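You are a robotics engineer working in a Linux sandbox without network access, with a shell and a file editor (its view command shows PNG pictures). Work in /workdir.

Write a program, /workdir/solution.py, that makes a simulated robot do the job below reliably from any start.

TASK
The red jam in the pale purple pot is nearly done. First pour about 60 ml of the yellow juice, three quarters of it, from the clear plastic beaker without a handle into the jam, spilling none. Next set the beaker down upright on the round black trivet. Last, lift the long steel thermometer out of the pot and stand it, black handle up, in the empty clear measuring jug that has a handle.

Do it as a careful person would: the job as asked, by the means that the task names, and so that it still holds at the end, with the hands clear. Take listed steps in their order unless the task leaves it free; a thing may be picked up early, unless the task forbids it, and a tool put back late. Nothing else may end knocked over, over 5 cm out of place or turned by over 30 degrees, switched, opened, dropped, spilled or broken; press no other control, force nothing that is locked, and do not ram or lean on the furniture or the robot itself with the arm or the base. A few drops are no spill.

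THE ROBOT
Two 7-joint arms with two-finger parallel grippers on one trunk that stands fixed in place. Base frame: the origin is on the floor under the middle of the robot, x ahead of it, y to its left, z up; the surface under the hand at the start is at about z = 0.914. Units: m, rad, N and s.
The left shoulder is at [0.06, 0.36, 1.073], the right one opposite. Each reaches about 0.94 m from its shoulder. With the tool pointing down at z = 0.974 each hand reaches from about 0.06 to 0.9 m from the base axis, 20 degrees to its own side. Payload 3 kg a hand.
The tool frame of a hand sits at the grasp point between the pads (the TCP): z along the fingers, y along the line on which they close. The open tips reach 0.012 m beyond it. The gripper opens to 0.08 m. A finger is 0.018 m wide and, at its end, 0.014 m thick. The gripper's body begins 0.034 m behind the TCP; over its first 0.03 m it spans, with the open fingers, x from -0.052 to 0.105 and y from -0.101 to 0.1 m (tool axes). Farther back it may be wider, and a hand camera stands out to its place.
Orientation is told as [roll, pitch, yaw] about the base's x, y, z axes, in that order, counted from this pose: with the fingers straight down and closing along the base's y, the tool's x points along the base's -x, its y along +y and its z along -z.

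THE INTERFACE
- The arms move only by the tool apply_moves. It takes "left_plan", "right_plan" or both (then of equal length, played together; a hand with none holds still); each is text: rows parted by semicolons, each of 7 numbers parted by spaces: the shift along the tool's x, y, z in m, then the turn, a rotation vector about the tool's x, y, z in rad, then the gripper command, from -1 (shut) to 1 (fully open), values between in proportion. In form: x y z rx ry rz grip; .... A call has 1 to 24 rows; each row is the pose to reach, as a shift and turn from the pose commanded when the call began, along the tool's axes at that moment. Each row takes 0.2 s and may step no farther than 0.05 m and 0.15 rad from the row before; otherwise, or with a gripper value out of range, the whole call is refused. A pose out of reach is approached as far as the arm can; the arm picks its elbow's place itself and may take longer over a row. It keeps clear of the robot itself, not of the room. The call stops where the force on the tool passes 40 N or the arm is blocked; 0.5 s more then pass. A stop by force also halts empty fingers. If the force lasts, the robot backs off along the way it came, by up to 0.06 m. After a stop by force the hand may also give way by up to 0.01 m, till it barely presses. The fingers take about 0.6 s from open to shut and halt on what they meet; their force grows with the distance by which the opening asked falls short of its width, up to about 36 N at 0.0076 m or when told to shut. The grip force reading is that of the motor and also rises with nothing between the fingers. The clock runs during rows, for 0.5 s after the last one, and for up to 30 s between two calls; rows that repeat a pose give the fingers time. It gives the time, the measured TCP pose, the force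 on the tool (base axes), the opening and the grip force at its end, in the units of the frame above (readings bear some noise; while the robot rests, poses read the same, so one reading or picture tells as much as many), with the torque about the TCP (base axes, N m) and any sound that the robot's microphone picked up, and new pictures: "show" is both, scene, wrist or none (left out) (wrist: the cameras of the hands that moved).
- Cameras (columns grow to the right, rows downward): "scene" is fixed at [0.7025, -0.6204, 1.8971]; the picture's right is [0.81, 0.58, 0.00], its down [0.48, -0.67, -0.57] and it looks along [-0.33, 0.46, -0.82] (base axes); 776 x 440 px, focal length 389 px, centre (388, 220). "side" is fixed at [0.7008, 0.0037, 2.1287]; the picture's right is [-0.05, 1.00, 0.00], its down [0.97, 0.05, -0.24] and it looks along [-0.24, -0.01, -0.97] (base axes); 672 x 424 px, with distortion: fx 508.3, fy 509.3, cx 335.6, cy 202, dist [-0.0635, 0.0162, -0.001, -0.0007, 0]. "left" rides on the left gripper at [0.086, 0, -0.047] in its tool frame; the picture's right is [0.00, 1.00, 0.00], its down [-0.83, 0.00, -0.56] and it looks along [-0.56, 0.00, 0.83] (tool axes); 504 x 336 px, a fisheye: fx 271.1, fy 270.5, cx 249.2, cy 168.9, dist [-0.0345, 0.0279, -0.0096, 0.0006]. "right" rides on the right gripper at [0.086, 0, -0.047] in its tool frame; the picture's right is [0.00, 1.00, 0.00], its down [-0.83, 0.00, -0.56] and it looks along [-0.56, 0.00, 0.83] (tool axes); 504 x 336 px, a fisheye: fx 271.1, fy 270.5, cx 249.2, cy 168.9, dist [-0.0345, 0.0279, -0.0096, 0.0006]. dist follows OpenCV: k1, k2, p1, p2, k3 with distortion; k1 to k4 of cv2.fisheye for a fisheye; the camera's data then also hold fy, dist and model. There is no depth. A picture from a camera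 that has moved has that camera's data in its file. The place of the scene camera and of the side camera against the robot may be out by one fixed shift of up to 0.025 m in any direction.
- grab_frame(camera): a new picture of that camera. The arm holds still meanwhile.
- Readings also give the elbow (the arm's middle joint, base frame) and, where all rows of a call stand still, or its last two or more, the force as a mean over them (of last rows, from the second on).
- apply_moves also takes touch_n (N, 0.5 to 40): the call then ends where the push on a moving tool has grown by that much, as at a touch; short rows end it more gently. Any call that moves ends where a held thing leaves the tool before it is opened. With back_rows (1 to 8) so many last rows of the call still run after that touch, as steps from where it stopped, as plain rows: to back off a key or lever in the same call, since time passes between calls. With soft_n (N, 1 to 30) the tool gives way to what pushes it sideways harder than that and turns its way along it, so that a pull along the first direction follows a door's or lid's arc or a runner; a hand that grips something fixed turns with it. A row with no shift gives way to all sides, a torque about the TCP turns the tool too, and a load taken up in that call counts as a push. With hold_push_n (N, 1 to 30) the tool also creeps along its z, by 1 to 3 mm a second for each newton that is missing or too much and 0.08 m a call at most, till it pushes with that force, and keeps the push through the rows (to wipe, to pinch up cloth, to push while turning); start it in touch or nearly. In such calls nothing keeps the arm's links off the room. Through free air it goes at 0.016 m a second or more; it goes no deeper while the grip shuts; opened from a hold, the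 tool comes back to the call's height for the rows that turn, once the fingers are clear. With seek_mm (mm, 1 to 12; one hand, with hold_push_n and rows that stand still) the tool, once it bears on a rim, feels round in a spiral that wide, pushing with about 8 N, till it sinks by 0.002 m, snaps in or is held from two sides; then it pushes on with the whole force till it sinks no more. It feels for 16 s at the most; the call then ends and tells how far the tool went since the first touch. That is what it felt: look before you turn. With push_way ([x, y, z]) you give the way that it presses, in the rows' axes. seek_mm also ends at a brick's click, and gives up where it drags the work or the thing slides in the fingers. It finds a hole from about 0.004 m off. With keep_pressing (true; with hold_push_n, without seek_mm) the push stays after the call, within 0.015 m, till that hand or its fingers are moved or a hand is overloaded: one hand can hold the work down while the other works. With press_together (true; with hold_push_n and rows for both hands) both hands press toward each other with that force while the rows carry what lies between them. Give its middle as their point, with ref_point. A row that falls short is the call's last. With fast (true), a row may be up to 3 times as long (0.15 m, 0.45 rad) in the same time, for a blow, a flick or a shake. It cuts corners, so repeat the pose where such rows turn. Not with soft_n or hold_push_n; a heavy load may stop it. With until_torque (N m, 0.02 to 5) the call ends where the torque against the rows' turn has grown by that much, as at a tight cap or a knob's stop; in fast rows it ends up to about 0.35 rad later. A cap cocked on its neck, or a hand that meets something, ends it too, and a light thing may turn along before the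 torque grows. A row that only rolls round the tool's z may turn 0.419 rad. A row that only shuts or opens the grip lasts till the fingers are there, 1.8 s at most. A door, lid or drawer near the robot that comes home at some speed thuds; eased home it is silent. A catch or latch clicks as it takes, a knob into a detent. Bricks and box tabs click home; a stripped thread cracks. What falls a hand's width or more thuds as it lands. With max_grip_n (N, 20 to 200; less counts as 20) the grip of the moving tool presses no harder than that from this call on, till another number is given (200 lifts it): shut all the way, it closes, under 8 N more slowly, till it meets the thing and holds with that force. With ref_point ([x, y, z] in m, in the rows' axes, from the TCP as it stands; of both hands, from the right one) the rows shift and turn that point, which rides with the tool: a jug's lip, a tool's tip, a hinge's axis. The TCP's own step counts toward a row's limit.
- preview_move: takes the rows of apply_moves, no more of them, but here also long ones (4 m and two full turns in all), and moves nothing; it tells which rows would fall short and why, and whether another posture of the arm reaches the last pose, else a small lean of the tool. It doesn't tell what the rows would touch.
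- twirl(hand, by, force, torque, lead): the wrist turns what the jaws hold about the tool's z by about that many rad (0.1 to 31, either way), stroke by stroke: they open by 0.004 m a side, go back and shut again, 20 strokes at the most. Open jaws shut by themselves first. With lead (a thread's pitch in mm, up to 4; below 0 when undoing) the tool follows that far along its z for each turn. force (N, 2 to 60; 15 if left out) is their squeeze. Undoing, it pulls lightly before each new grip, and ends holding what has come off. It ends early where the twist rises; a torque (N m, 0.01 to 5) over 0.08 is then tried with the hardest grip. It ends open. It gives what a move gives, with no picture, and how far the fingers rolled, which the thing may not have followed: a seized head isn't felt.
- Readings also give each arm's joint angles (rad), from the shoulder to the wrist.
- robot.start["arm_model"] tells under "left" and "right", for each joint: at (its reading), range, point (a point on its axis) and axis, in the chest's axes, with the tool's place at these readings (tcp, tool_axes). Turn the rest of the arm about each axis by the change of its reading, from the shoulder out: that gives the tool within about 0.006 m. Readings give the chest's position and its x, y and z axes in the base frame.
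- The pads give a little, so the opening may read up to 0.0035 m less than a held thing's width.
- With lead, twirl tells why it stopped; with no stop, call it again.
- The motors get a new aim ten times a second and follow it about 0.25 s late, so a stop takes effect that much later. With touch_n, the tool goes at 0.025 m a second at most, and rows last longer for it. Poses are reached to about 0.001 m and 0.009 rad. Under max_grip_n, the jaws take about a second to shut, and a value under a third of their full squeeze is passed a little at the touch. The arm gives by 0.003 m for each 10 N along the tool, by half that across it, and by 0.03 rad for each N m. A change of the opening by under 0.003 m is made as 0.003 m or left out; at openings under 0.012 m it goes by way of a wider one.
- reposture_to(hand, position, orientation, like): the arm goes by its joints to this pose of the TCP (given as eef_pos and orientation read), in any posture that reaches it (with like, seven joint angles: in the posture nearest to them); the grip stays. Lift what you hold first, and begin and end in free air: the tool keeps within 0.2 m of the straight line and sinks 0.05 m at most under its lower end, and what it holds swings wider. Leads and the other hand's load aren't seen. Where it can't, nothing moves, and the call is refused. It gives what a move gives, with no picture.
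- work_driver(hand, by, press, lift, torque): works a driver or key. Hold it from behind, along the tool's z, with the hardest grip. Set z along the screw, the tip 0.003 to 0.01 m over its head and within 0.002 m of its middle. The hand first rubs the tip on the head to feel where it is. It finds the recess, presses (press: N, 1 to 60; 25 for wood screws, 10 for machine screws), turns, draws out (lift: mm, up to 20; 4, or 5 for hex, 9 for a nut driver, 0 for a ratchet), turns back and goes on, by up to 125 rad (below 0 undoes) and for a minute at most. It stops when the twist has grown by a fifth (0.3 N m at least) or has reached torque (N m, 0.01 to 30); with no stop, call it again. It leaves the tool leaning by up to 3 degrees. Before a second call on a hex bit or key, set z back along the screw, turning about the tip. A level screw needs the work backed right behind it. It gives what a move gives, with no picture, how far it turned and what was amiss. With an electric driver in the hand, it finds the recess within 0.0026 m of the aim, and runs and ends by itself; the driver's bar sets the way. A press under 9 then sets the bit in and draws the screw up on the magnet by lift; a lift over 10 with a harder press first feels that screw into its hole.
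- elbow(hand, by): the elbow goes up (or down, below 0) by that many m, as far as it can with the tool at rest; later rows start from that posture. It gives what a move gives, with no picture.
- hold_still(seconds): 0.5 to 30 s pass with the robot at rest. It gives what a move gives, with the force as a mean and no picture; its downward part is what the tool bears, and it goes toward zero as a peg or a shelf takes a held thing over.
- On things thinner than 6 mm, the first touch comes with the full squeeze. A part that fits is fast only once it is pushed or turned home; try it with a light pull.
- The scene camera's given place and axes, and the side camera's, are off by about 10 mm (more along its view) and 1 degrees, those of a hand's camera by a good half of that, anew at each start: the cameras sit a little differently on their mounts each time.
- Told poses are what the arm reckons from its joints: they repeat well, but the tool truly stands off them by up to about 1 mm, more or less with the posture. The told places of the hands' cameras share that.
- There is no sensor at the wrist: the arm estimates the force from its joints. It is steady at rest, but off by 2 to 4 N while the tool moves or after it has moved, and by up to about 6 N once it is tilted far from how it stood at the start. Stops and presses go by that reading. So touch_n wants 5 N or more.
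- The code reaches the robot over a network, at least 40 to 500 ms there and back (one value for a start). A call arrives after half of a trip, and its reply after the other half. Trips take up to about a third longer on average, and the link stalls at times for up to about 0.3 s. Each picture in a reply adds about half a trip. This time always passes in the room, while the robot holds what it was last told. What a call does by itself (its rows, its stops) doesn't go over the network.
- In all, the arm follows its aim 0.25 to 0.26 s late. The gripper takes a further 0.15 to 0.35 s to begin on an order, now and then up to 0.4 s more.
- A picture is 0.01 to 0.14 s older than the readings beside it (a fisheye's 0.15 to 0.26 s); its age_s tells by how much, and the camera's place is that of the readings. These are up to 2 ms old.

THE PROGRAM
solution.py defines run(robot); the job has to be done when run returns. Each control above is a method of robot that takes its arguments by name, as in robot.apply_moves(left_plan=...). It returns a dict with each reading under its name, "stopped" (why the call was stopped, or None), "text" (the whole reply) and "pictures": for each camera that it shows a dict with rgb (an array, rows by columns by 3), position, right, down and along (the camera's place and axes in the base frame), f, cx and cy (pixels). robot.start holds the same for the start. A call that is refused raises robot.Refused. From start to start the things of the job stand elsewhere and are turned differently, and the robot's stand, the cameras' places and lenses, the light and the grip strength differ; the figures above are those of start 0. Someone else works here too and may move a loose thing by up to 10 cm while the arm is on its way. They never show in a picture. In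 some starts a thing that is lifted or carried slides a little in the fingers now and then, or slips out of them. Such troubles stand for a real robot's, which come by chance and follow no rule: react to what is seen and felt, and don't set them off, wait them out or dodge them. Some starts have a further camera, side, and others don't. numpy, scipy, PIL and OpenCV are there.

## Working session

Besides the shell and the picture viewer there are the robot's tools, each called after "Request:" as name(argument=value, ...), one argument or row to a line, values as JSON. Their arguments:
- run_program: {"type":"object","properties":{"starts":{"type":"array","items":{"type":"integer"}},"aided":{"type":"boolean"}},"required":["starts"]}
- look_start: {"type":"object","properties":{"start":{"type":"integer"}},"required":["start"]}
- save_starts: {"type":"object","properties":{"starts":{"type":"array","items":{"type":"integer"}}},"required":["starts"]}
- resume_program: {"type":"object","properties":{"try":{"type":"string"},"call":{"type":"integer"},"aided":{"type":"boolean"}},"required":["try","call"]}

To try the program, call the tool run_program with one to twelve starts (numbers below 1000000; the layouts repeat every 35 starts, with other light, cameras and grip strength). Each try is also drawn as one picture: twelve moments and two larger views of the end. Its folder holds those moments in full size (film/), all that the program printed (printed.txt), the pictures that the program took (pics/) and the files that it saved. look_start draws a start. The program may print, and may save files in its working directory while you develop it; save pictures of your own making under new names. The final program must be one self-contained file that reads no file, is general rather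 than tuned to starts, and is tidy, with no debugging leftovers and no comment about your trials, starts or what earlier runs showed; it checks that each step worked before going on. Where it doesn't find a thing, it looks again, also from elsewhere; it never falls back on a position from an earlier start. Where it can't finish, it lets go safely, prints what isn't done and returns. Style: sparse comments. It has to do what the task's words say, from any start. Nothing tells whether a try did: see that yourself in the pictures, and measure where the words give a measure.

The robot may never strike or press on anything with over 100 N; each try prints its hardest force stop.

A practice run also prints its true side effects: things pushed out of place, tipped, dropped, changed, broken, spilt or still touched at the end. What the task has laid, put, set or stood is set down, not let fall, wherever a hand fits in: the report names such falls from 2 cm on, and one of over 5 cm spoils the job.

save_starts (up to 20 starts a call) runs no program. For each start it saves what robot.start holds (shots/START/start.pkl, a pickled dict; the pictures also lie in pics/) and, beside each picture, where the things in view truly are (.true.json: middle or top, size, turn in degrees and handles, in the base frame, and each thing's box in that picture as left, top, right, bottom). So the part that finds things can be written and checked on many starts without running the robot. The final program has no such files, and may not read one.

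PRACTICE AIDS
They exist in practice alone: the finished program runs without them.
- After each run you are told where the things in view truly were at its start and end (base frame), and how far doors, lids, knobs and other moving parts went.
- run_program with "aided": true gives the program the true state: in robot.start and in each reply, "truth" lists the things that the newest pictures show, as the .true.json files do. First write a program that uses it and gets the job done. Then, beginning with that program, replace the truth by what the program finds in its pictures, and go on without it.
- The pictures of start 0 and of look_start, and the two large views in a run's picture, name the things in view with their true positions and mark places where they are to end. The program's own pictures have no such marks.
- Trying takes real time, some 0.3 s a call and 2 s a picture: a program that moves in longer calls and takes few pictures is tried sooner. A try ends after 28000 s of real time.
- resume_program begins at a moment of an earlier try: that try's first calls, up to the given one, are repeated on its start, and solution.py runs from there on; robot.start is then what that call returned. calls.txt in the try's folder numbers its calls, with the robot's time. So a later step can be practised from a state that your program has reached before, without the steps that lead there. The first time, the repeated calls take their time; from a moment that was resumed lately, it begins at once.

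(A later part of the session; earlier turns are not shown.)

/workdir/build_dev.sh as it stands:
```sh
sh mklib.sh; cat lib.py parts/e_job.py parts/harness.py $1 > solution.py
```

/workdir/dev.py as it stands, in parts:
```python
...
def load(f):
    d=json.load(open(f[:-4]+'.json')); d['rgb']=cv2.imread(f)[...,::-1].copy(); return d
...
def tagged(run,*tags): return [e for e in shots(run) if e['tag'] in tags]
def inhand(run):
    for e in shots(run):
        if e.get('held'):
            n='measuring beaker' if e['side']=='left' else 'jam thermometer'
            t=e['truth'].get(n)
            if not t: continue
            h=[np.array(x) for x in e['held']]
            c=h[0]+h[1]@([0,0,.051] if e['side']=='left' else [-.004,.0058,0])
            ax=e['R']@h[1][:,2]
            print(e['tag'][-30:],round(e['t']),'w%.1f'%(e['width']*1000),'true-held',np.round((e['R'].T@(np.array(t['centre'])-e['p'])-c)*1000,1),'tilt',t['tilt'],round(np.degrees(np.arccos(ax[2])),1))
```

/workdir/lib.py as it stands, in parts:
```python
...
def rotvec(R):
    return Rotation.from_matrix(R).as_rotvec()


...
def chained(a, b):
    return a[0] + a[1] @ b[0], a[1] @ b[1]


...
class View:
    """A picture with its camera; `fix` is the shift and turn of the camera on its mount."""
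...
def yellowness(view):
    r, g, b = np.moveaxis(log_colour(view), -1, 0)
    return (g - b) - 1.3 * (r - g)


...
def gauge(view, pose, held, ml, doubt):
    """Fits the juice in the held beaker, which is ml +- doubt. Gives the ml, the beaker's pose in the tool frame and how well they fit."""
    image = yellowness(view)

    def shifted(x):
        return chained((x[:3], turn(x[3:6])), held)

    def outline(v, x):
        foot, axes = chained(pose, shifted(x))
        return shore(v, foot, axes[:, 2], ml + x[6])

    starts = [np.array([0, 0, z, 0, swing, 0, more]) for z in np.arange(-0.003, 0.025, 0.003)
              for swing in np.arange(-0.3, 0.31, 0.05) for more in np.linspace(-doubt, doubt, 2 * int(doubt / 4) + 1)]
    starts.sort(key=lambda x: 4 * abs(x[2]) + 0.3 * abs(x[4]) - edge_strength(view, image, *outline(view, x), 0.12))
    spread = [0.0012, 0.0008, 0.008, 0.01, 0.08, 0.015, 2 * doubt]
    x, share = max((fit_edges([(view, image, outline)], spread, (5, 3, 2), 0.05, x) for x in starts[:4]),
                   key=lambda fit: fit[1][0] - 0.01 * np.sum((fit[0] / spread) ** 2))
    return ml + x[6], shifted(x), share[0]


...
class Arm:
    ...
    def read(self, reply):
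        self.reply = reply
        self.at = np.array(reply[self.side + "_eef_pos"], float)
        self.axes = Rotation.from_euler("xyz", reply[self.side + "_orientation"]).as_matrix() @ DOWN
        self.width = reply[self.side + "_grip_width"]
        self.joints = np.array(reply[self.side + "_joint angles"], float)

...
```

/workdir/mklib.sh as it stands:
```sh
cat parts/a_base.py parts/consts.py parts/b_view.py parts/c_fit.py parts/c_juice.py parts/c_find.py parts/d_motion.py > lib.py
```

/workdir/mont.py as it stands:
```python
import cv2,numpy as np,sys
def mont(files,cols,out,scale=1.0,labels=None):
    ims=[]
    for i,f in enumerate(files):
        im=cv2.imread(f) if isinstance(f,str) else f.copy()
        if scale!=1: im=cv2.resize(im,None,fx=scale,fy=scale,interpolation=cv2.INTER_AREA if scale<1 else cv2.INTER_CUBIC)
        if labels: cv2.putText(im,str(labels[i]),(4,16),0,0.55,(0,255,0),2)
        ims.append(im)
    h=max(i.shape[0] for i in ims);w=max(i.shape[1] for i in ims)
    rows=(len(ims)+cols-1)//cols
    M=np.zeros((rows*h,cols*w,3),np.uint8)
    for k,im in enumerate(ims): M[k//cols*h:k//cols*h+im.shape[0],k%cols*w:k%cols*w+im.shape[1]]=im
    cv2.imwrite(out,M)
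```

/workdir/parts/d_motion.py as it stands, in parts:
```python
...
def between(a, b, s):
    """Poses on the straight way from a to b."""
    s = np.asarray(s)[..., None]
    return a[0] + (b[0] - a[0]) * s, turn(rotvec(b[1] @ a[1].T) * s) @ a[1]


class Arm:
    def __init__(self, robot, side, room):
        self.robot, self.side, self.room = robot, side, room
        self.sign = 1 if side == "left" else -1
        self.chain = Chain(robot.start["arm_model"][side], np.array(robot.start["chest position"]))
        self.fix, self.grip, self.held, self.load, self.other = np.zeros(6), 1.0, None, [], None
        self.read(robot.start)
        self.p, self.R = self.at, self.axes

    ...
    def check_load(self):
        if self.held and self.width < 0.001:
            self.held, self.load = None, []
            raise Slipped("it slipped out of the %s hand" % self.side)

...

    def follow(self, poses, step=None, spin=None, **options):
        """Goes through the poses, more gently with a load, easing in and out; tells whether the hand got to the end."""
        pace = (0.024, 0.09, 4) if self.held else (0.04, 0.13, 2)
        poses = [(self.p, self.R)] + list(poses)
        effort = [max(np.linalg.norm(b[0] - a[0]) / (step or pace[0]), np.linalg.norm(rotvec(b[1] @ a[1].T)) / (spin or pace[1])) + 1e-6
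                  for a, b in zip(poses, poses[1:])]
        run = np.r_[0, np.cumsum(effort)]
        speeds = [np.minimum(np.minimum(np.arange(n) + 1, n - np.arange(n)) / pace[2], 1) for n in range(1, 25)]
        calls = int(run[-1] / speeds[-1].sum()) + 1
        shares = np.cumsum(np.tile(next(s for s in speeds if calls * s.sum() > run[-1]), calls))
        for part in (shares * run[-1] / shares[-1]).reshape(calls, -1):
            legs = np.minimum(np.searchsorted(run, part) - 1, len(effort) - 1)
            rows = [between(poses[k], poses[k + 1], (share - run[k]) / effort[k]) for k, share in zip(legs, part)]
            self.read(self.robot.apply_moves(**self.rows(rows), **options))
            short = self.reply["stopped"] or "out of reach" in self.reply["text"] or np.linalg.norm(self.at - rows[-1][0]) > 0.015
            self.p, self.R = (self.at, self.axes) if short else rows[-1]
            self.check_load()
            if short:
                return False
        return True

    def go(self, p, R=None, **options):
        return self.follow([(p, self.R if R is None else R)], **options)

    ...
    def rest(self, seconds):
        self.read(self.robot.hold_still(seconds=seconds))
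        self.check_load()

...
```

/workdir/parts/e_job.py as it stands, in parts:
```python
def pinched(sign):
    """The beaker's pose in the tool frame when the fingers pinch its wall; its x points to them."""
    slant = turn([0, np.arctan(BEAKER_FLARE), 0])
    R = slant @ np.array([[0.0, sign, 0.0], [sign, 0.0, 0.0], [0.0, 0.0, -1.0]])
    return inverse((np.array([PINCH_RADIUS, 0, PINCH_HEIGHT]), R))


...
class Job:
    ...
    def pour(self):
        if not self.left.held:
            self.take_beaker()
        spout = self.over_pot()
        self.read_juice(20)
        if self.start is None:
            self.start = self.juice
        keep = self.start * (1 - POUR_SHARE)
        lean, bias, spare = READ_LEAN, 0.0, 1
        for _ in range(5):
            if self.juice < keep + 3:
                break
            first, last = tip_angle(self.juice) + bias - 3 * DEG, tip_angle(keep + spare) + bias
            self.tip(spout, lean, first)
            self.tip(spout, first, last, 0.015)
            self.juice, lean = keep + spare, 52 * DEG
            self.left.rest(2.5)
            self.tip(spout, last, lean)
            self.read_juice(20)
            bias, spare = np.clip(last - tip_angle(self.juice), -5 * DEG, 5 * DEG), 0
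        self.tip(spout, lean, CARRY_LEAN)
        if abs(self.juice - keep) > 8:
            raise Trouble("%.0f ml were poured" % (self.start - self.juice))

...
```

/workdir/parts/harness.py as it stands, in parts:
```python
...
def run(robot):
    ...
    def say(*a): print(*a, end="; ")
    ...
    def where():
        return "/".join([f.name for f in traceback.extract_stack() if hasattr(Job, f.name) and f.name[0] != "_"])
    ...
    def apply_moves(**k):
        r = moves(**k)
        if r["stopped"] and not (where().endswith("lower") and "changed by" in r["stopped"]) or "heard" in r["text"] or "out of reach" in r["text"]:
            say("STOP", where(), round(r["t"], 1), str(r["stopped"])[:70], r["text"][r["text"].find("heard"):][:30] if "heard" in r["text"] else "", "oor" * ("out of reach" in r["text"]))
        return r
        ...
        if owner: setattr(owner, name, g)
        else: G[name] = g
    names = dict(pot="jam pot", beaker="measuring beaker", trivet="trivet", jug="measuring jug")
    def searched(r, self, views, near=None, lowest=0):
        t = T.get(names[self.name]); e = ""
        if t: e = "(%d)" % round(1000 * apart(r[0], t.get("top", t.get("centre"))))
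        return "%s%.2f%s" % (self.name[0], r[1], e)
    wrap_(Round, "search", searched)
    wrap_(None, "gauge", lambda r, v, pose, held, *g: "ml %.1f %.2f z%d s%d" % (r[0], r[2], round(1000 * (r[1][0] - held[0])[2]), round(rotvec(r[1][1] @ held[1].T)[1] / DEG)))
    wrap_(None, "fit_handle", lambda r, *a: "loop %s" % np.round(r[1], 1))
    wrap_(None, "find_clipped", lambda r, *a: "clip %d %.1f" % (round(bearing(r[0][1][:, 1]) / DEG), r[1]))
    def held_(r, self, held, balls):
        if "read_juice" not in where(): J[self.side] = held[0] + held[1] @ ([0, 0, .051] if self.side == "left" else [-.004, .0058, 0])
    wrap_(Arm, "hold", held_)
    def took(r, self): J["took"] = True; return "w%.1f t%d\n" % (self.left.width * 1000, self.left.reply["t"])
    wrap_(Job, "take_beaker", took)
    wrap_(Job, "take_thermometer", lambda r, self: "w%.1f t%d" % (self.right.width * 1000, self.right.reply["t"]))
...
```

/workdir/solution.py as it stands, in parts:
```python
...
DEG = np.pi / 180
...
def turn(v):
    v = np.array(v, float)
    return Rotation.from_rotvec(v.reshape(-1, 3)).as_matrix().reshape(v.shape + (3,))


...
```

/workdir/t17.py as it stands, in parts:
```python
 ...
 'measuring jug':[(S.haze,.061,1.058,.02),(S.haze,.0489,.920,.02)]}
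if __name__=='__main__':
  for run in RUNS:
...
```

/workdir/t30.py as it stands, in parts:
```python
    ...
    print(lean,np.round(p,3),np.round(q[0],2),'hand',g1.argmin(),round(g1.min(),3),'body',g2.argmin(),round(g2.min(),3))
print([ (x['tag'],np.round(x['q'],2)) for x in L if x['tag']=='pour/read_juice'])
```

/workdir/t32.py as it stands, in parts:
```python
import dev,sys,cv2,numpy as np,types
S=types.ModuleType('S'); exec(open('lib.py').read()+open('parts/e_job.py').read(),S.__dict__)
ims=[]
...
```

View /workdir/v/a.png

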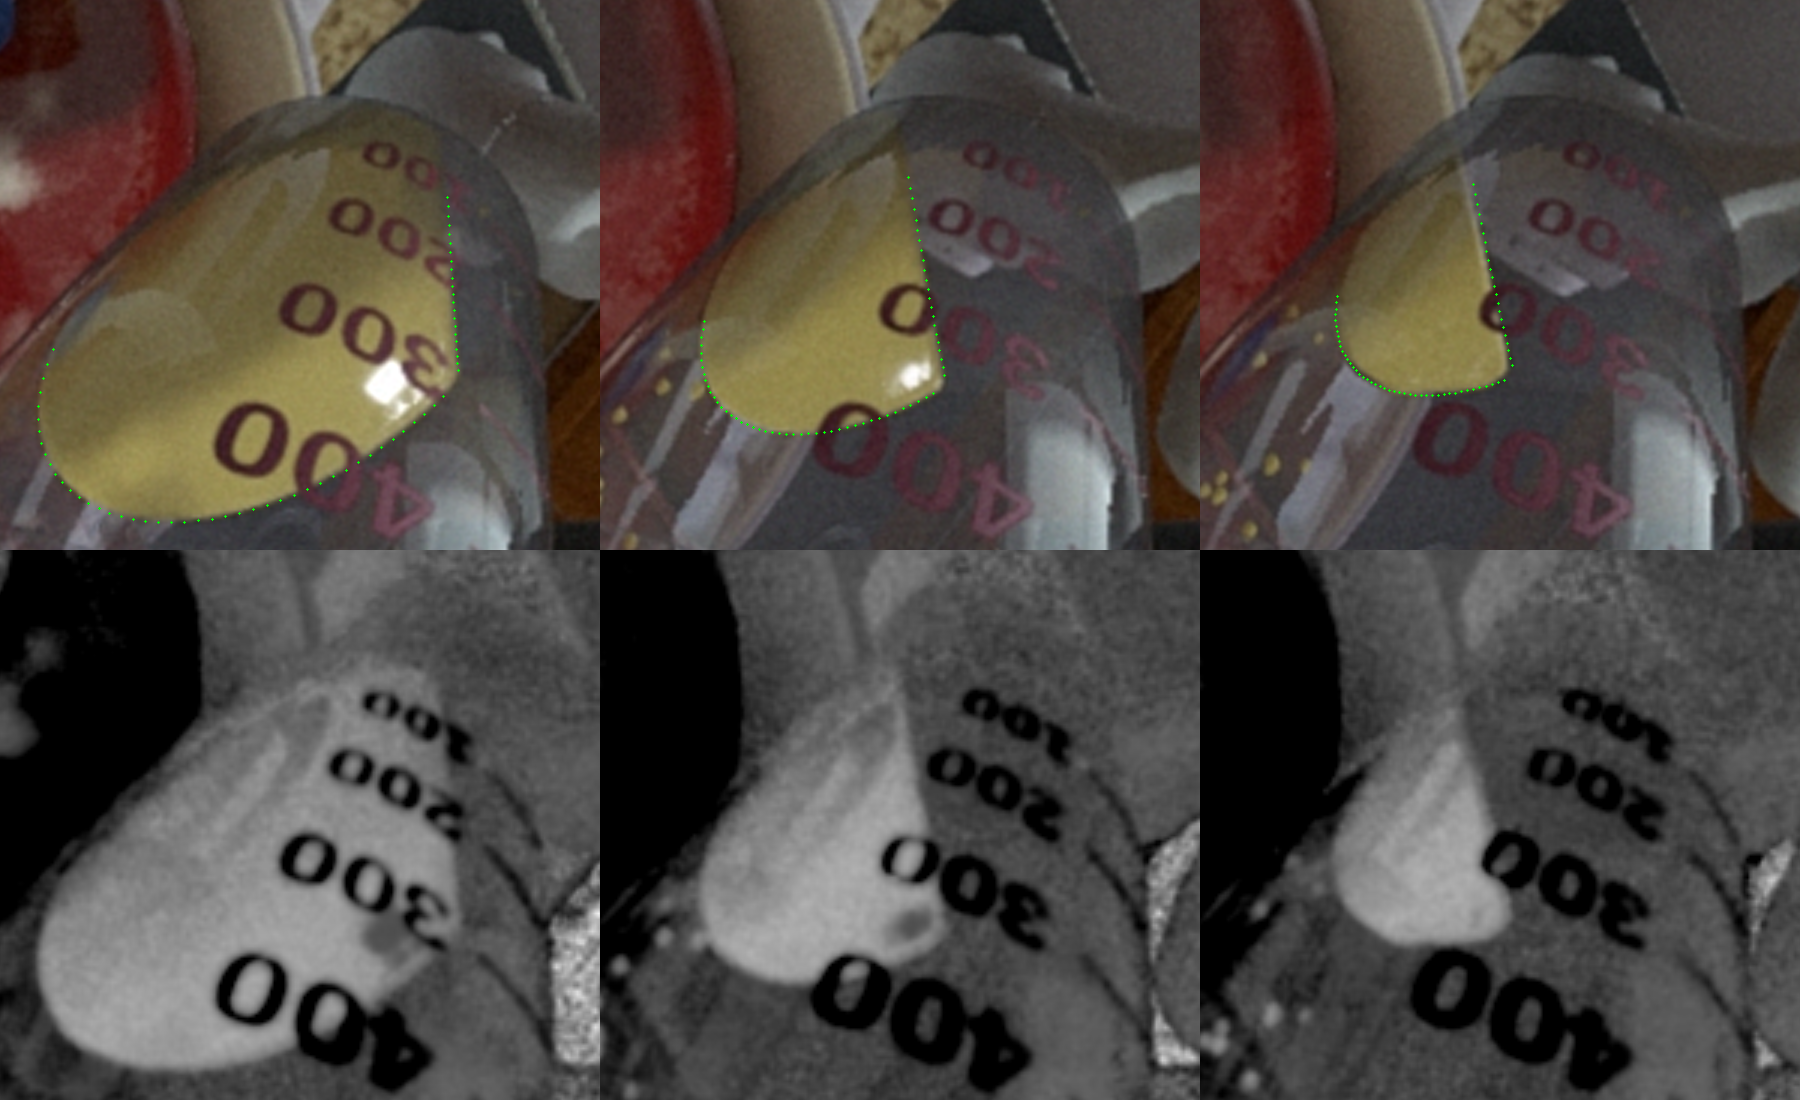

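```bash
cd /workdir && cat > t33.py <<'E'
import dev,sys,cv2,glob,os,numpy as np,types
from multiprocessing import Pool
base=open('lib.py').read()+open('parts/e_job.py').read()
def make(*subs):
    s=base
    for a,b in subs: assert a in s,a; s=s.replace(a,b)
    S=types.ModuleType('S'); exec(s,S.__dict__); return S
close=lambda n:("    image = yellowness(view)\n",f"    image = cv2.morphologyEx(yellowness(view), cv2.MORPH_CLOSE, cv2.getStructuringElement(cv2.MORPH_ELLIPSE, ({n}, {n})))\n")
sp="spread = [0.0012, 0.0008, 0.008, 0.01, 0.08, 0.015, 2 * doubt]"
V=[make(),make(close(9)),make(close(13)),make(close(11),(sp,sp.replace('0.01,','0.003,'))),make(close(11),(sp,"spread = [0.0006, 0.0005, 0.008, 0.003, 0.08, 0.008, 2 * doubt]"))]
def one(e):
    out=[]
    for S in V:
        v=S.View(dev.load(e['file']),np.array(e['fix']))
        ml,held,share=S.gauge(v,(e['p'],e['R']),S.pinched(1),e['g'],20)
        foot,ax=S.chained((e['p'],e['R']),held)
        out.append((ml,share,np.degrees(S.rotvec(held[1]@S.pinched(1)[1].T)[0]),1000*np.linalg.norm(e['truth']['measuring beaker']['centre']-foot-ax[:,2]*.051)))
    return out
if __name__=='__main__':
    E=[]
    for r in sorted(glob.glob('runs/01[3459]_*')):
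        try: L=dev.tagged(os.path.basename(r),'pour/read_juice')
        except Exception: continue
        for e in L:
            e['run']=r[5:]; e['g']=80 if e['truth']['measuring beaker']['tilt']<49 else 21; E.append(e)
    with Pool(2) as p: R=np.array(p.map(one,E))
    for e,r in zip(E,R): print(e['run'],e['g'],' | '.join('%.1f %.2f'%(x[0],x[1]) for x in r))
    m=np.array([e['g']==80 and e['run']!='015_start0' for e in E])
    print('V0 mean',R[m,:,0].mean(0).round(1),'sd',R[m,:,0].std(0).round(1),'rx',R[:,:,2].mean(0).round(2),R[:,:,2].std(0).round(2),'err',R[:,:,3].mean(0).round(1))
E
OMP_NUM_THREADS=1 python t33.py
```

```text
013_start116 80 81.2 0.74 | 80.1 0.73 | 80.5 0.74 | 80.4 0.79 | 81.9 0.71
013_start116 80 81.0 0.68 | 80.7 0.76 | 79.9 0.77 | 80.0 0.79 | 81.7 0.74
013_start116 21 28.9 0.61 | 29.4 0.59 | 29.5 0.62 | 29.7 0.65 | 29.3 0.58
013_start116 21 29.6 0.62 | 29.5 0.61 | 29.0 0.64 | 29.3 0.65 | 29.2 0.71
013_start116 21 25.7 0.61 | 26.0 0.53 | 25.7 0.56 | 25.9 0.59 | 25.9 0.53
013_start116 21 25.8 0.58 | 25.7 0.59 | 25.9 0.59 | 25.9 0.62 | 25.9 0.58
013_start116 21 25.7 0.53 | 25.9 0.59 | 25.8 0.67 | 25.9 0.64 | 25.9 0.56
013_start140 80 80.1 0.89 | 80.7 0.77 | 80.7 0.77 | 80.6 0.79 | 80.5 0.85
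013_start140 80 80.3 0.83 | 80.7 0.83 | 80.7 0.77 | 80.7 0.76 | 80.2 0.79
013_start140 21 27.1 0.77 | 27.1 0.71 | 27.1 0.70 | 27.1 0.73 | 27.1 0.74
013_start140 21 27.3 0.80 | 27.3 0.77 | 27.2 0.82 | 27.2 0.80 | 27.2 0.73
013_start140 21 19.7 0.74 | 19.8 0.80 | 19.6 0.74 | 19.7 0.77 | 19.7 0.71
013_start140 21 19.8 0.82 | 19.8 0.88 | 19.7 0.86 | 19.8 0.83 | 19.8 0.79
013_start141 80 79.9 0.76 | 79.5 0.77 | 79.2 0.74 | 79.6 0.76 | 79.8 0.73
013_start141 80 79.7 0.83 | 79.3 0.71 | 79.3 0.73 | 79.4 0.73 | 79.5 0.70
013_start141 21 26.8 0.86 | 26.6 0.80 | 26.6 0.79 | 26.4 0.83 | 26.5 0.76
013_start141 21 26.8 0.83 | 26.7 0.82 | 26.6 0.83 | 26.5 0.80 | 26.6 0.79
013_start141 21 19.2 0.88 | 19.2 0.82 | 19.1 0.80 | 19.0 0.89 | 19.2 0.82
013_start141 21 19.3 0.89 | 19.2 0.85 | 19.1 0.85 | 19.1 0.83 | 19.2 0.79
014_start142 80 81.0 0.79 | 81.3 0.74 | 81.2 0.83 | 81.4 0.79 | 80.8 0.80
014_start142 21 20.4 0.73 | 20.1 0.70 | 20.0 0.67 | 20.2 0.71 | 20.1 0.73
014_start143 80 81.5 0.73 | 81.5 0.70 | 81.9 0.76 | 81.3 0.76 | 81.4 0.71
014_start143 21 21.4 0.85 | 21.3 0.73 | 21.2 0.73 | 21.3 0.76 | 21.4 0.79
014_start144 80 82.3 0.76 | 82.1 0.86 | 81.8 0.85 | 82.0 0.83 | 82.5 0.82
014_start144 21 20.3 0.79 | 20.2 0.68 | 19.7 0.77 | 19.8 0.77 | 20.4 0.76
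014_start145 80 77.1 0.74 | 76.1 0.68 | 76.0 0.77 | 75.8 0.74 | 75.7 0.77
014_start145 21 19.1 0.76 | 19.0 0.76 | 18.9 0.73 | 19.0 0.71 | 18.7 0.71
015_start0 80 74.7 0.79 | 74.8 0.64 | 75.1 0.62 | 75.0 0.59 | 75.4 0.62
015_start0 80 74.6 0.68 | 75.0 0.67 | 75.3 0.55 | 75.2 0.58 | 75.4 0.59
015_start0 80 75.0 0.56 | 74.8 0.64 | 75.1 0.55 | 75.2 0.64 | 75.3 0.56
015_start0 21 17.3 0.71 | 17.2 0.64 | 17.4 0.59 | 17.4 0.62 | 17.5 0.64
015_start140 80 79.8 0.88 | 80.4 0.86 | 80.6 0.86 | 80.5 0.85 | 80.1 0.88
015_start140 21 20.2 0.70 | 20.3 0.74 | 20.2 0.79 | 20.2 0.80 | 20.2 0.79
015_start141 80 79.8 0.82 | 78.9 0.74 | 77.8 0.74 | 77.8 0.82 | 78.0 0.80
015_start141 21 19.9 0.82 | 19.9 0.82 | 19.8 0.88 | 19.8 0.89 | 19.9 0.86
015_start146 80 83.1 0.73 | 82.9 0.80 | 82.8 0.77 | 82.8 0.79 | 83.4 0.73
015_start146 21 24.2 0.73 | 24.2 0.73 | 24.1 0.73 | 24.3 0.71 | 24.9 0.73
015_start146 21 17.4 0.76 | 17.3 0.73 | 17.3 0.76 | 17.4 0.71 | 17.5 0.67
015_start147 80 79.3 0.61 | 79.3 0.61 | 79.5 0.56 | 79.5 0.65 | 79.1 0.59
015_start147 21 16.9 0.64 | 16.6 0.59 | 16.4 0.59 | 16.5 0.58 | 16.6 0.56
015_start148 80 82.3 0.67 | 82.5 0.65 | 82.2 0.67 | 82.2 0.65 | 82.3 0.68
015_start148 21 19.7 0.74 | 19.5 0.80 | 19.3 0.76 | 19.5 0.83 | 19.5 0.82
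015_start149 80 79.4 0.86 | 79.0 0.77 | 78.8 0.70 | 79.2 0.74 | 78.7 0.70
015_start149 21 21.1 0.79 | 21.0 0.76 | 21.0 0.73 | 20.9 0.74 | 20.9 0.73
015_start150 80 80.8 0.70 | 80.6 0.65 | 80.9 0.70 | 81.2 0.74 | 80.7 0.70
015_start150 21 19.9 0.59 | 20.0 0.62 | 19.9 0.65 | 19.8 0.65 | 20.0 0.62
019_start0 80 79.9 0.64 | 80.1 0.55 | 79.5 0.50 | 80.1 0.55 | 79.9 0.42
019_start141 80 79.9 0.77 | 79.5 0.80 | 79.6 0.85 | 79.7 0.80 | 80.2 0.80
019_start149 80 78.2 0.76 | 77.8 0.73 | 78.2 0.71 | 77.6 0.68 | 77.3 0.68
019_start149 21 20.4 0.77 | 20.3 0.79 | 20.3 0.83 | 20.3 0.77 | 19.9 0.71
019_start151 80 81.5 0.59 | 81.8 0.59 | 79.7 0.58 | 80.6 0.55 | 80.8 0.59
019_start151 21 22.3 0.59 | 22.4 0.55 | 22.0 0.58 | 22.3 0.58 | 22.4 0.58
019_start151 21 23.1 0.47 | 22.3 0.53 | 22.1 0.62 | 22.4 0.65 | 22.5 0.59
019_start151 21 22.5 0.58 | 23.0 0.55 | 22.0 0.55 | 22.0 0.64 | 22.3 0.64
019_start151 21 9.8 0.56 | 9.6 0.70 | 9.0 0.67 | 8.3 0.61 | 8.3 0.65
019_start151 21 10.3 0.52 | 8.4 0.59 | 9.6 0.64 | 8.5 0.68 | 8.5 0.59
019_start151 21 9.9 0.55 | 9.5 0.74 | 9.4 0.65 | 9.5 0.70 | 9.6 0.65
019_start152 80 80.4 0.77 | 80.6 0.76 | 80.7 0.74 | 80.7 0.73 | 80.4 0.70
019_start152 21 22.5 0.79 | 22.6 0.79 | 22.4 0.76 | 22.5 0.80 | 22.5 0.80
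019_start153 80 80.9 0.79 | 80.9 0.92 | 81.2 0.83 | 81.2 0.86 | 80.8 0.77
019_start153 21 22.8 0.74 | 22.8 0.76 | 22.8 0.71 | 22.7 0.85 | 22.9 0.76
019_start154 80 82.3 0.73 | 81.8 0.65 | 80.7 0.59 | 82.4 0.67 | 82.3 0.58
019_start155 80 82.9 0.83 | 82.6 0.74 | 82.9 0.77 | 82.6 0.71 | 82.7 0.71
019_start155 21 21.3 0.85 | 21.3 0.80 | 21.2 0.82 | 21.2 0.79 | 21.3 0.89
V0 mean [80.6 80.4 80.2 80.4 80.4] sd [1.4 1.5 1.6 1.6 1.7] rx [-0.02 -0.01 -0.01 -0.    0.  ] [0.13 0.12 0.13 0.01 0.02] err [1.7 1.7 1.7 1.7 1.7]
```

```bash
cd /workdir && cat > ed.py <<'E'
def sub(f,a,b):
    f='parts/'+f; s=open(f).read(); assert s.count(a)==1,(f,a,s.count(a)); open(f,'w').write(s.replace(a,b))
def span(f,a,b,new):
    f='parts/'+f; s=open(f).read(); i=s.index(a); j=s.index(b,i) if b else len(s); open(f,'w').write(s[:i]+new+s[j:])
E
python - <<'E'
from ed import *
sub('c_juice.py',"    image = yellowness(view)\n","    # Closing the image fills in the figures printed on the wall.\n    image = cv2.morphologyEx(yellowness(view), cv2.MORPH_CLOSE, cv2.getStructuringElement(cv2.MORPH_ELLIPSE, (13, 13)))\n")
span('d_motion.py','    def follow(self','    def go(self','''    def follow(self, poses, step=None, spin=None, tries=3, **options):
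        """Goes through the poses, more gently with a load; tells whether the hand got to the end."""
        pace = (0.024, 0.09, 4) if self.held else (0.04, 0.13, 2)
        parts = eased([(self.p, self.R)] + list(poses), step or pace[0], spin or pace[1], pace[2])
        for k, rows in enumerate(parts):
            try:
                self.read(self.robot.apply_moves(**self.rows(rows), **options))
            except self.robot.Refused:
                # A call that breaks off may have moved the hand: go on from where it is.
                self.rest(0.5)
                self.p, self.R = self.at, self.axes
                done = np.argmin([np.linalg.norm(p - self.p) + 0.2 * np.linalg.norm(R - self.R) for p, R in rows])
                return tries > 0 and self.follow(sum(parts[k + 1:], rows[done:]), step, spin, tries - 1, **options)
            short = self.reply["stopped"] or "out of reach" in self.reply["text"] or np.linalg.norm(self.at - rows[-1][0]) > 0.015
            self.p, self.R = (self.at, self.axes) if short else rows[-1]
            self.check_load()
            if short:
                return False
        return True

''')
sub('d_motion.py','class Arm:','''def eased(poses, step, spin, ramp):
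    """Cuts the way through the poses into the rows of one or more calls, each of which starts and ends gently."""
    effort = [max(np.linalg.norm(b[0] - a[0]) / step, np.linalg.norm(rotvec(b[1] @ a[1].T)) / spin) + 1e-6
              for a, b in zip(poses, poses[1:])]
    run = np.r_[0, np.cumsum(effort)]
    speeds = [np.minimum(np.minimum(np.arange(n) + 1, n - np.arange(n)) / ramp, 1) for n in range(1, 25)]
    calls = int(run[-1] / speeds[-1].sum()) + 1
    shares = np.cumsum(np.tile(next(s for s in speeds if calls * s.sum() > run[-1]), calls))
    legs = np.interp(shares * run[-1] / shares[-1], run, np.arange(len(run))) * (1 - 1e-9)
    return [[between(poses[int(s)], poses[int(s) + 1], s % 1) for s in part] for part in legs.reshape(calls, -1)]


class Arm:''')
sub('e_job.py','''READ_LEAN, 0.0, 1''','''READ_LEAN, 0.0, 0.5''')
sub('e_job.py','''keep + 3:''','''keep + 5:''')
sub('e_job.py','''bias - 3 * DEG''','''bias - 7 * DEG''')
sub('e_job.py','''5 * DEG, 5 * DEG), 0''','''5 * DEG, 5 * DEG), 2''')
sub('harness.py','''        r = moves(**k)
''','''        try: r = moves(**k)
        except robot.Refused as e: say("REFUSED", where(), str(e)[:40]); raise
''')
E
sh build_dev.sh; python -c "
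import solution as S, numpy as np, dev
I=np.eye(3)
for d in (0,.001,.05,.5,1.5):
    P=S.eased([(np.zeros(3),I),(np.array([d,0,0]),I),(np.array([d,d/2,0]),S.turn([0,0,d]))],.024,.09,4); print(d,[len(p) for p in P],P[-1][-1][0], max(np.linalg.norm(a[0]-b[0]) for p in P for a,b in zip(p[:1]+p,p)))
for e in dev.tagged('019_start151','pour/read_juice')[1:4]:
    v=S.View(dev.load(e['file']),np.array(e['fix']))
    print([round(S.gauge(v,(e['p'],e['R']),S.pinched(1),g,20)[0],1) for g in (19.5,20.2,21.4,22,23)])
"
```

```text
0 [1] [0. 0. 0.] 0.0
0.001 [1] [0.001  0.0005 0.    ] 0.0
0.05 [7] [0.05  0.025 0.   ] 0.018750002981248556
0.5 [19, 19] [0.5  0.25 0.  ] 0.0234375003515625
1.5 [22, 22, 22, 22, 22] [1.5  0.75 0.  ] 0.023684210628947655
[np.float64(22.0), np.float64(21.9), np.float64(22.0), np.float64(21.9), np.float64(21.9)]
[np.float64(22.0), np.float64(22.2), np.float64(22.2), np.float64(22.1), np.float64(22.0)]
[np.float64(21.8), np.float64(21.8), np.float64(21.8), np.float64(22.0), np.float64(21.9)]
```

Request:
run_program(
  starts=[0,141,154,151,156,157],
  aided=true,
)

```text
start 0: the program ran to its end; ended at 199 s after 125 calls; force stops 0; side effects: none; picture: runs/022_start0/film.png
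truly, at the start (base frame, m): measuring beaker middle [0.409, 0.172, 0.965], turned -84.0 degrees; jam pot middle [0.549, -0.129, 0.975], turned 3.0 degrees; trivet top [0.448, 0.469, 0.932], turned -57.0 degrees; jam thermometer middle [0.586, 0.004, 1.08], turned -16.0 degrees; measuring jug top [0.501, -0.487, 0.918], turned -166.0 degrees; dotted spatula middle [0.448, -0.166, 1.015], turned 111.0 degrees; thermometer clip middle [0.59, 0.004, 1.024], turned to -7.7 degrees (shut -19.0, open 25.0)
truly, at the end (base frame, m): measuring beaker middle [0.447, 0.468, 0.983], turned -133.0 degrees; jam pot middle [0.549, -0.129, 0.975], turned 3.0 degrees; trivet top [0.448, 0.469, 0.932], turned -57.0 degrees; jam thermometer middle [0.501, -0.446, 1.081], turned -177.0 degrees; measuring jug top [0.501, -0.487, 0.918], turned -166.0 degrees; thermometer clip middle [0.497, -0.46, 1.028], turned to -19.0 degrees (shut -19.0, open 25.0); dotted spatula middle [0.481, -0.155, 0.997], turned 114.0 degrees; measuring jug middle [0.486, -0.49, 0.986], turned -166.0 degrees; strawberry middle [0.66, -0.32, 0.929], turned -90.0 degrees; strawberry middle [0.65, -0.415, 0.929], turned 111.0 degrees; strawberry middle [0.7, -0.37, 0.93], turned -23.0 degrees; strawberry middle [0.74, -0.336, 0.927], turned 46.0 degrees; bruised strawberry middle [0.71, -0.457, 0.927], turned -113.0 degrees; strawberry middle [0.75, -0.405, 0.93], turned 178.0 degrees; trivet middle [0.448, 0.469, 0.923], turned -57.0 degrees; dish cloth middle [0.695, -0.57, 0.917], its own corners [[0.616, -0.496, 0.915], [0.616, -0.503, 0.917], [0.62, -0.502, 0.918], [0.624, -0.499, 0.92]], 26% lying open
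truly, parts that move: thermometer clip turns from -19 (shut) to 25 (open) degrees: -7.7 at the start, -19 to -7.7 on the way, -19 at the end; dial turns from 0 (shut) to 355 (open) degrees: 0 at the start, 0 to 0 on the way, 0 at the end; drawer cabinet top drawer slides from 0 (shut) to 400 (open) mm: 0 at the start, 0 to 0 on the way, 0 at the end; front right burner knob turns from 0 (shut) to 165 (open) degrees: 0 at the start, 0 to 0 on the way, 0 at the end; back right burner knob turns from 0 (shut) to 165 (open) degrees: 0 at the start, 0 to 0 on the way, 0 at the end
p0.58(1); b0.35(1); t0.69(1); j0.36(1); p0.64(0); clip 71 2.2; b0.40(0); b0.52(1); b0.33(1); w4.5 t53
; p0.28(1); ml 80.7 0.86 z0 s-1; ml 17.9 0.83 z-1 s2; poured 62.8 t95
; t0.49(2); ml 17.9 0.67 z-1 s0; down True 2; b0.49(2); t0.72(2); j0.66(2); p0.32(2); clip 73 2.5; loop [0.9 0.9]; loop [0.7]; w38.7 t158; SLID [ 2  1 -1]; j0.31(2); down True -2; lean 10; end t 199

start 141: the program ran to its end; ended at 216 s after 121 calls; force stops 0; side effects: spatula was pushed out of place; picture: runs/022_start141/film.png
truly, at the start (base frame, m): measuring beaker middle [0.42, 0.203, 0.965], turned 87.0 degrees; jam pot middle [0.43, -0.078, 0.975], turned -7.0 degrees; trivet top [0.381, 0.389, 0.932], turned 33.0 degrees; jam thermometer middle [0.491, 0.047, 1.08], turned -27.0 degrees; measuring jug top [0.429, -0.484, 0.918], turned -145.0 degrees; thermometer clip middle [0.495, 0.046, 1.024], turned to -7.7 degrees (shut -19.0, open 25.0); dotted spatula middle [0.324, -0.096, 1.015], turned 100.0 degrees; jar lid middle [0.745, 0.13, 0.994], turned -80.0 degrees; trivet middle [0.381, 0.389, 0.923], turned 33.0 degrees; capped canning jar middle [0.745, 0.13, 0.956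], turned -80.0 degrees; open canning jar middle [0.745, 0.23, 0.956], turned -60.0 degrees
truly, at the end (base frame, m): measuring beaker middle [0.382, 0.388, 0.983], turned 35.0 degrees; jam pot middle [0.43, -0.078, 0.975], turned -7.0 degrees; trivet top [0.381, 0.389, 0.932], turned 33.0 degrees; jam thermometer middle [0.434, -0.439, 1.077], turned -178.0 degrees; measuring jug top [0.429, -0.484, 0.918], turned -144.0 degrees; thermometer clip middle [0.43, -0.461, 1.027], turned to -19.0 degrees (shut -19.0, open 25.0); measuring jug middle [0.417, -0.492, 0.986], turned -144.0 degrees; dotted spatula middle [0.348, -0.086, 1.001], turned 90.0 degrees; strawberry middle [0.61, -0.37, 0.929], turned -90.0 degrees; strawberry middle [0.6, -0.465, 0.929], turned 111.0 degrees; strawberry middle [0.65, -0.42, 0.93], turned -23.0 degrees; strawberry middle [0.69, -0.386, 0.927], turned 46.0 degrees; strawberry middle [0.7, -0.455, 0.93], turned 178.0 degrees; bruised strawberry middle [0.66, -0.507, 0.927], turned -113.0 degrees; trivet middle [0.381, 0.389, 0.923], turned 33.0 degrees; wide cabinet drawer middle [0.509, -0.396, 0.764], slid to 0.0 (shut 0.0, open 0.4)
truly, parts that move: thermometer clip turns from -19 (shut) to 25 (open) degrees: -7.7 at the start, -19 to -7.7 on the way, -19 at the end; drawer cabinet top drawer slides from 0 (shut) to 400 (open) mm: 0 at the start, 0 to 0 on the way, 0 at the end; dial turns from 0 (shut) to 355 (open) degrees: 0 at the start, 0 to 0 on the way, 0 at the end; front right burner knob turns from 0 (shut) to 165 (open) degrees: 0 at the start, 0 to 0 on the way, 0 at the end; wide cabinet drawer slides from 0 (shut) to 400 (open) mm: 0 at the start, 0 to 0 on the way, 0 at the end
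p0.54(1); b0.43(2); t0.66(1); j0.40(1); p0.54(1); clip 63 3.4; b0.39(3); b0.48(2); b0.33(1); w4.5 t65
; p0.34(2); ml 79.5 0.73 z-1 s-1; ml 20.9 0.82 z-2 s-1; poured 58.6 t107
; t0.43(0); ml 20.9 0.67 z-3 s0; down True 3; b0.44(1); t0.64(1); j0.72(1); p0.34(1); clip 63 2.2; loop [0.8 0.7]; loop [0.8]; w38.4 t175; j0.26(2); down True 1; lean 18; end t 215

start 154: the program ran to its end; ended at 220 s after 121 calls; force stops 0; side effects: none; picture: runs/022_start154/film.png
truly, at the start (base frame, m): measuring beaker middle [0.461, 0.268, 0.965], turned 104.0 degrees; jam pot middle [0.46, -0.041, 0.975], turned 172.0 degrees; trivet top [0.436, 0.457, 0.932], turned 95.0 degrees; jam thermometer middle [0.398, -0.165, 1.08], turned 153.0 degrees; measuring jug top [0.343, -0.531, 0.918], turned 0.0 degrees; thermometer clip middle [0.394, -0.164, 1.024], turned to -7.7 degrees (shut -19.0, open 25.0); dotted spatula middle [0.566, -0.024, 1.015], turned -80.0 degrees; jar lid middle [0.745, 0.18, 0.994], turned -80.0 degrees
truly, at the end (base frame, m): measuring beaker middle [0.437, 0.459, 0.983], turned -2.0 degrees; jam pot middle [0.46, -0.041, 0.975], turned 172.0 degrees; trivet top [0.436, 0.457, 0.932], turned 95.0 degrees; jam thermometer middle [0.351, -0.489, 1.081], turned 173.0 degrees; measuring jug top [0.343, -0.531, 0.918], turned 1.0 degrees; thermometer clip middle [0.346, -0.504, 1.028], turned to -19.0 degrees (shut -19.0, open 25.0); measuring jug middle [0.358, -0.531, 0.986], turned 1.0 degrees; strawberry middle [0.6, -0.415, 0.929], turned 111.0 degrees; strawberry middle [0.61, -0.32, 0.929], turned -90.0 degrees; strawberry middle [0.65, -0.37, 0.93], turned -23.0 degrees; trivet middle [0.436, 0.457, 0.923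], turned 95.0 degrees; bruised strawberry middle [0.66, -0.457, 0.927], turned -113.0 degrees; dotted spatula middle [0.566, -0.024, 1.015], turned -80.0 degrees; strawberry middle [0.69, -0.336, 0.927], turned 46.0 degrees; strawberry middle [0.7, -0.405, 0.93], turned 178.0 degrees
truly, parts that move: thermometer clip turns from -19 (shut) to 25 (open) degrees: -7.7 at the start, -19 to -7.7 on the way, -19 at the end; dial turns from 0 (shut) to 355 (open) degrees: 0 at the start, 0 to 0 on the way, 0 at the end; front right burner knob turns from 0 (shut) to 165 (open) degrees: 0 at the start, 0 to 0 on the way, 0 at the end
p0.54(2); b0.40(3); t0.68(3); j0.30(2); p0.53(1); clip -116 3.8; b0.39(1); b0.45(2); b0.32(4); w4.8 t70
; p0.22(0); ml 81.4 0.65 z1 s-1; ml 19.9 0.79 z1 s-1; poured 61.4 t115
; t0.55(3); ml 19.9 0.64 z1 s-2; down True 0; b0.43(2); t0.68(3); j0.64(2); p0.44(1); clip -117 2.3; loop [0.5 0.7]; loop [0.4]; w38.5 t184; SLID [ 1 -2  0]; j0.43(0); down True 1; lean 10; end t 219

start 151: the program ran to its end; ended at 196 s after 124 calls; force stops 0; side effects: none; picture: runs/022_start151/film.png
truly, at the start (base frame, m): measuring beaker middle [0.401, 0.124, 0.965], turned -93.0 degrees; jam pot middle [0.387, -0.131, 0.975], turned 88.0 degrees; trivet top [0.337, 0.377, 0.932], turned -151.0 degrees; jam thermometer middle [0.257, -0.083, 1.08], turned 69.0 degrees; measuring jug top [0.404, -0.516, 0.918], turned -7.0 degrees; jar lid middle [0.695, 0.13, 0.994], turned -80.0 degrees; dotted spatula middle [0.415, -0.234, 1.015], turned -164.0 degrees; measuring jug middle [0.418, -0.518, 0.986], turned -7.0 degrees; open canning jar middle [0.695, 0.23, 0.956], turned -60.0 degrees; capped canning jar middle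 [0.695, 0.13, 0.956], turned -80.0 degrees; strawberry middle [0.56, -0.37, 0.929], turned -90.0 degrees; strawberry middle [0.6, -0.42, 0.93], turned -23.0 degrees; strawberry middle [0.55, -0.465, 0.929], turned 111.0 degrees; strawberry middle [0.64, -0.386, 0.927], turned 46.0 degrees; dial middle [0.705, 0.015, 0.962], turned to 0.0 degrees (shut 0.0, open 355.0); strawberry middle [0.65, -0.455, 0.93], turned 178.0 degrees
truly, at the end (base frame, m): measuring beaker middle [0.336, 0.376, 0.983], turned 111.0 degrees; jam pot middle [0.387, -0.131, 0.975], turned 88.0 degrees; trivet top [0.337, 0.377, 0.932], turned -151.0 degrees; jam thermometer middle [0.412, -0.473, 1.079], turned 176.0 degrees; measuring jug top [0.404, -0.516, 0.918], turned -7.0 degrees; dotted spatula middle [0.415, -0.234, 1.015], turned -163.0 degrees; thermometer clip middle [0.406, -0.492, 1.027], turned to -19.0 degrees (shut -19.0, open 25.0); measuring jug middle [0.418, -0.518, 0.986], turned -7.0 degrees; strawberry middle [0.56, -0.37, 0.929], turned -90.0 degrees; strawberry middle [0.55, -0.465, 0.929], turned 111.0 degrees; strawberry middle [0.6, -0.42, 0.93], turned -23.0 degrees; strawberry middle [0.64, -0.386, 0.927], turned 46.0 degrees; strawberry middle [0.65, -0.455, 0.93], turned 178.0 degrees; bruised strawberry middle [0.609, -0.507, 0.927], turned -113.0 degrees; canning pot lid middle [0.553, 0.838, 1.225], turned -76.0 degrees; trivet middle [0.337, 0.377, 0.923], turned -151.0 degrees
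truly, parts that move: dial turns from 0 (shut) to 355 (open) degrees: 0 at the start, 0 to 0 on the way, 0 at the end; thermometer clip turns from -19 (shut) to 25 (open) degrees: -7.7 at the start, -19 to -7.7 on the way, -19 at the end; drawer cabinet top drawer slides from 0 (shut) to 400 (open) mm: 0 at the start, 0 to 0 on the way, 0 at the end; front right burner knob turns from 0 (shut) to 165 (open) degrees: 0 at the start, 0 to 0 on the way, 0 at the end
p0.55(1); b0.35(1); t0.64(1); j0.39(1); p0.55(1); clip 154 1.0; b0.42(1); b0.42(1); b0.30(2); w4.8 t55
; p0.30(1); ml 81.4 0.61 z-1 s-1; ml 20.8 0.56 z0 s0; poured 60.5 t104
; t0.55(2); ml 20.9 0.62 z-2 s0; down True 2; b0.46(1); t0.68(2); j0.65(1); p0.43(0); clip 158 1.9; loop [0.6 0.7]; loop [0.5]; w38.1 t162; j0.39(0); down True -0; lean 16; end t 196

start 156: the program ran to its end; ended at 81 s after 50 calls; force stops 0; side effects: beaker is still touched; picture: runs/022_start156/film.png
truly, at the start (base frame, m): measuring beaker middle [0.436, 0.148, 0.965], turned -58.0 degrees; jam pot middle [0.533, -0.194, 0.975], turned -2.0 degrees; trivet top [0.472, 0.382, 0.932], turned 179.0 degrees; jam thermometer middle [0.581, -0.064, 1.08], turned -21.0 degrees; measuring jug top [0.506, -0.538, 0.918], turned 143.0 degrees; thermometer clip middle [0.585, -0.064, 1.024], turned to -7.7 degrees (shut -19.0, open 25.0); dotted spatula middle [0.43, -0.223, 1.015], turned 106.0 degrees; jar lid middle [0.795, 0.13, 0.994], turned -80.0 degrees
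truly, at the end (base frame, m): measuring beaker middle [0.436, 0.149, 1.025], turned -56.0 degrees; jam pot middle [0.533, -0.194, 0.975], turned -2.0 degrees; trivet top [0.472, 0.382, 0.932], turned 179.0 degrees; jam thermometer middle [0.581, -0.064, 1.08], turned -21.0 degrees; measuring jug top [0.506, -0.538, 0.918], turned 143.0 degrees; trivet middle [0.472, 0.382, 0.923], turned 179.0 degrees; measuring jug middle [0.494, -0.529, 0.986], turned 143.0 degrees; drawer cabinet top drawer middle [0.564, 0.366, 0.766], slid to 0.0 (shut 0.0, open 0.4); dotted spatula middle [0.43, -0.223, 1.015], turned 106.0 degrees; jar lid middle [0.795, 0.13, 0.994], turned -80.0 degrees; spoon rest middle [0.725, 0.35, 0.928], turned -6.0 degrees; capped canning jar middle [0.795, 0.13, 0.956], turned -80.0 degrees; open canning jar middle [0.795, 0.23, 0.956], turned -60.0 degrees; dial middle [0.805, 0.015, 0.962], turned to 0.0 degrees (shut 0.0, open 355.0); strawberry middle [0.65, -0.465, 0.929], turned 111.0 degrees; kitchen timer middle [0.805, 0.015, 0.931], turned -100.0 degrees
truly, parts that move: thermometer clip turns from -19 (shut) to 25 (open) degrees: -7.7 at the start, -7.7 to -7.7 on the way, -7.7 at the end; drawer cabinet top drawer slides from 0 (shut) to 400 (open) mm: 0 at the start, 0 to 0 on the way, 0 at the end; dial turns from 0 (shut) to 355 (open) degrees: 0 at the start, 0 to 0 on the way, 0 at the end
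p0.59(1); b0.35(1); t0.66(1); j0.33(0); p0.64(0); clip 68 2.2; b0.43(1); b0.38(2); b0.24(2); w4.8 t74
; EXC choose NoWay the left arm has no free way; EXC pour NoWay the left arm has no free way; Not done: pouring the juice, setting the beaker on the trivet, standing the thermometer in the jug (the left arm has no free way).
lean 8; end t 80

start 157: the program ran to its end; ended at 181 s after 121 calls; force stops 0; side effects: none; picture: runs/022_start157/film.png
truly, at the start (base frame, m): measuring beaker middle [0.453, 0.242, 0.965], turned 112.0 degrees; jam pot middle [0.407, -0.071, 0.975], turned -82.0 degrees; trivet top [0.4, 0.493, 0.932], turned -100.0 degrees; jam thermometer middle [0.543, -0.096, 1.08], turned -101.0 degrees; measuring jug top [0.375, -0.394, 0.918], turned -6.0 degrees; thermometer clip middle [0.544, -0.1, 1.024], turned to -7.7 degrees (shut -19.0, open 25.0); strawberry middle [0.61, -0.27, 0.929], turned -90.0 degrees; strawberry middle [0.65, -0.32, 0.93], turned -23.0 degrees; measuring jug middle [0.39, -0.396, 0.986], turned -6.0 degrees; strawberry middle [0.69, -0.286, 0.927], turned 46.0 degrees; strawberry middle [0.6, -0.365, 0.929], turned 111.0 degrees; dotted spatula middle [0.361, 0.026, 1.015], turned 26.0 degrees; strawberry middle [0.7, -0.355, 0.93], turned 178.0 degrees; bruised strawberry middle [0.66, -0.407, 0.927], turned -113.0 degrees; jar lid middle [0.745, 0.23, 0.994], turned -80.0 degrees; skimmer middle [0.992, -0.18, 1.257], turned -175.0 degrees
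truly, at the end (base frame, m): measuring beaker middle [0.4, 0.494, 0.983], turned 102.0 degrees; jam pot middle [0.407, -0.071, 0.975], turned -82.0 degrees; trivet top [0.4, 0.493, 0.932], turned -100.0 degrees; jam thermometer middle [0.376, -0.352, 1.081], turned -176.0 degrees; measuring jug top [0.375, -0.394, 0.918], turned -6.0 degrees; thermometer clip middle [0.373, -0.366, 1.028], turned to -19.0 degrees (shut -19.0, open 25.0); measuring jug middle [0.389, -0.396, 0.986], turned -6.0 degrees; dotted spatula middle [0.361, 0.026, 1.015], turned 26.0 degrees; strawberry middle [0.61, -0.27, 0.929], turned -90.0 degrees; strawberry middle [0.6, -0.365, 0.929], turned 111.0 degrees; strawberry middle [0.65, -0.32, 0.93], turned -23.0 degrees; trivet middle [0.4, 0.493, 0.923], turned -100.0 degrees; strawberry middle [0.69, -0.286, 0.927], turned 46.0 degrees; bruised strawberry middle [0.66, -0.407, 0.927], turned -113.0 degrees; strawberry middle [0.7, -0.355, 0.93], turned 178.0 degrees; wide cabinet drawer middle [0.509, -0.296, 0.764], slid to 0.0 (shut 0.0, open 0.4)
truly, parts that move: thermometer clip turns from -19 (shut) to 25 (open) degrees: -7.7 at the start, -19 to -7.6 on the way, -19 at the end; dial turns from 0 (shut) to 355 (open) degrees: 0 at the start, 0 to 0 on the way, 0 at the end; drawer cabinet top drawer slides from 0 (shut) to 400 (open) mm: 0 at the start, 0 to 0 on the way, 0 at the end; front right burner knob turns from 0 (shut) to 165 (open) degrees: 0 at the start, 0 to 0 on the way, 0 at the end; back right burner knob turns from 0 (shut) to 165 (open) degrees: 0 at the start, 0 to 0 on the way, 0 at the end; wide cabinet drawer slides from 0 (shut) to 400 (open) mm: 0 at the start, 0 to 0 on the way, 0 at the end
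p0.54(1); b0.38(1); t0.71(1); j0.36(1); p0.55(1); clip -11 3.3; b0.40(0); b0.42(2); b0.35(1); w4.7 t55
; p0.30(3); ml 80.0 0.88 z0 s-1; ml 20.6 0.76 z0 s-1; poured 59.4 t91
; t0.55(2); ml 20.6 0.62 z-1 s-2; down True 1; b0.38(2); t0.72(1); j0.65(2); p0.33(2); clip -11 2.6; loop [0.8 0.9]; loop [0.5]; w38.2 t150; SLID [ 4  1 -1]; j0.39(1); down True -4; lean 10; end t 181
```

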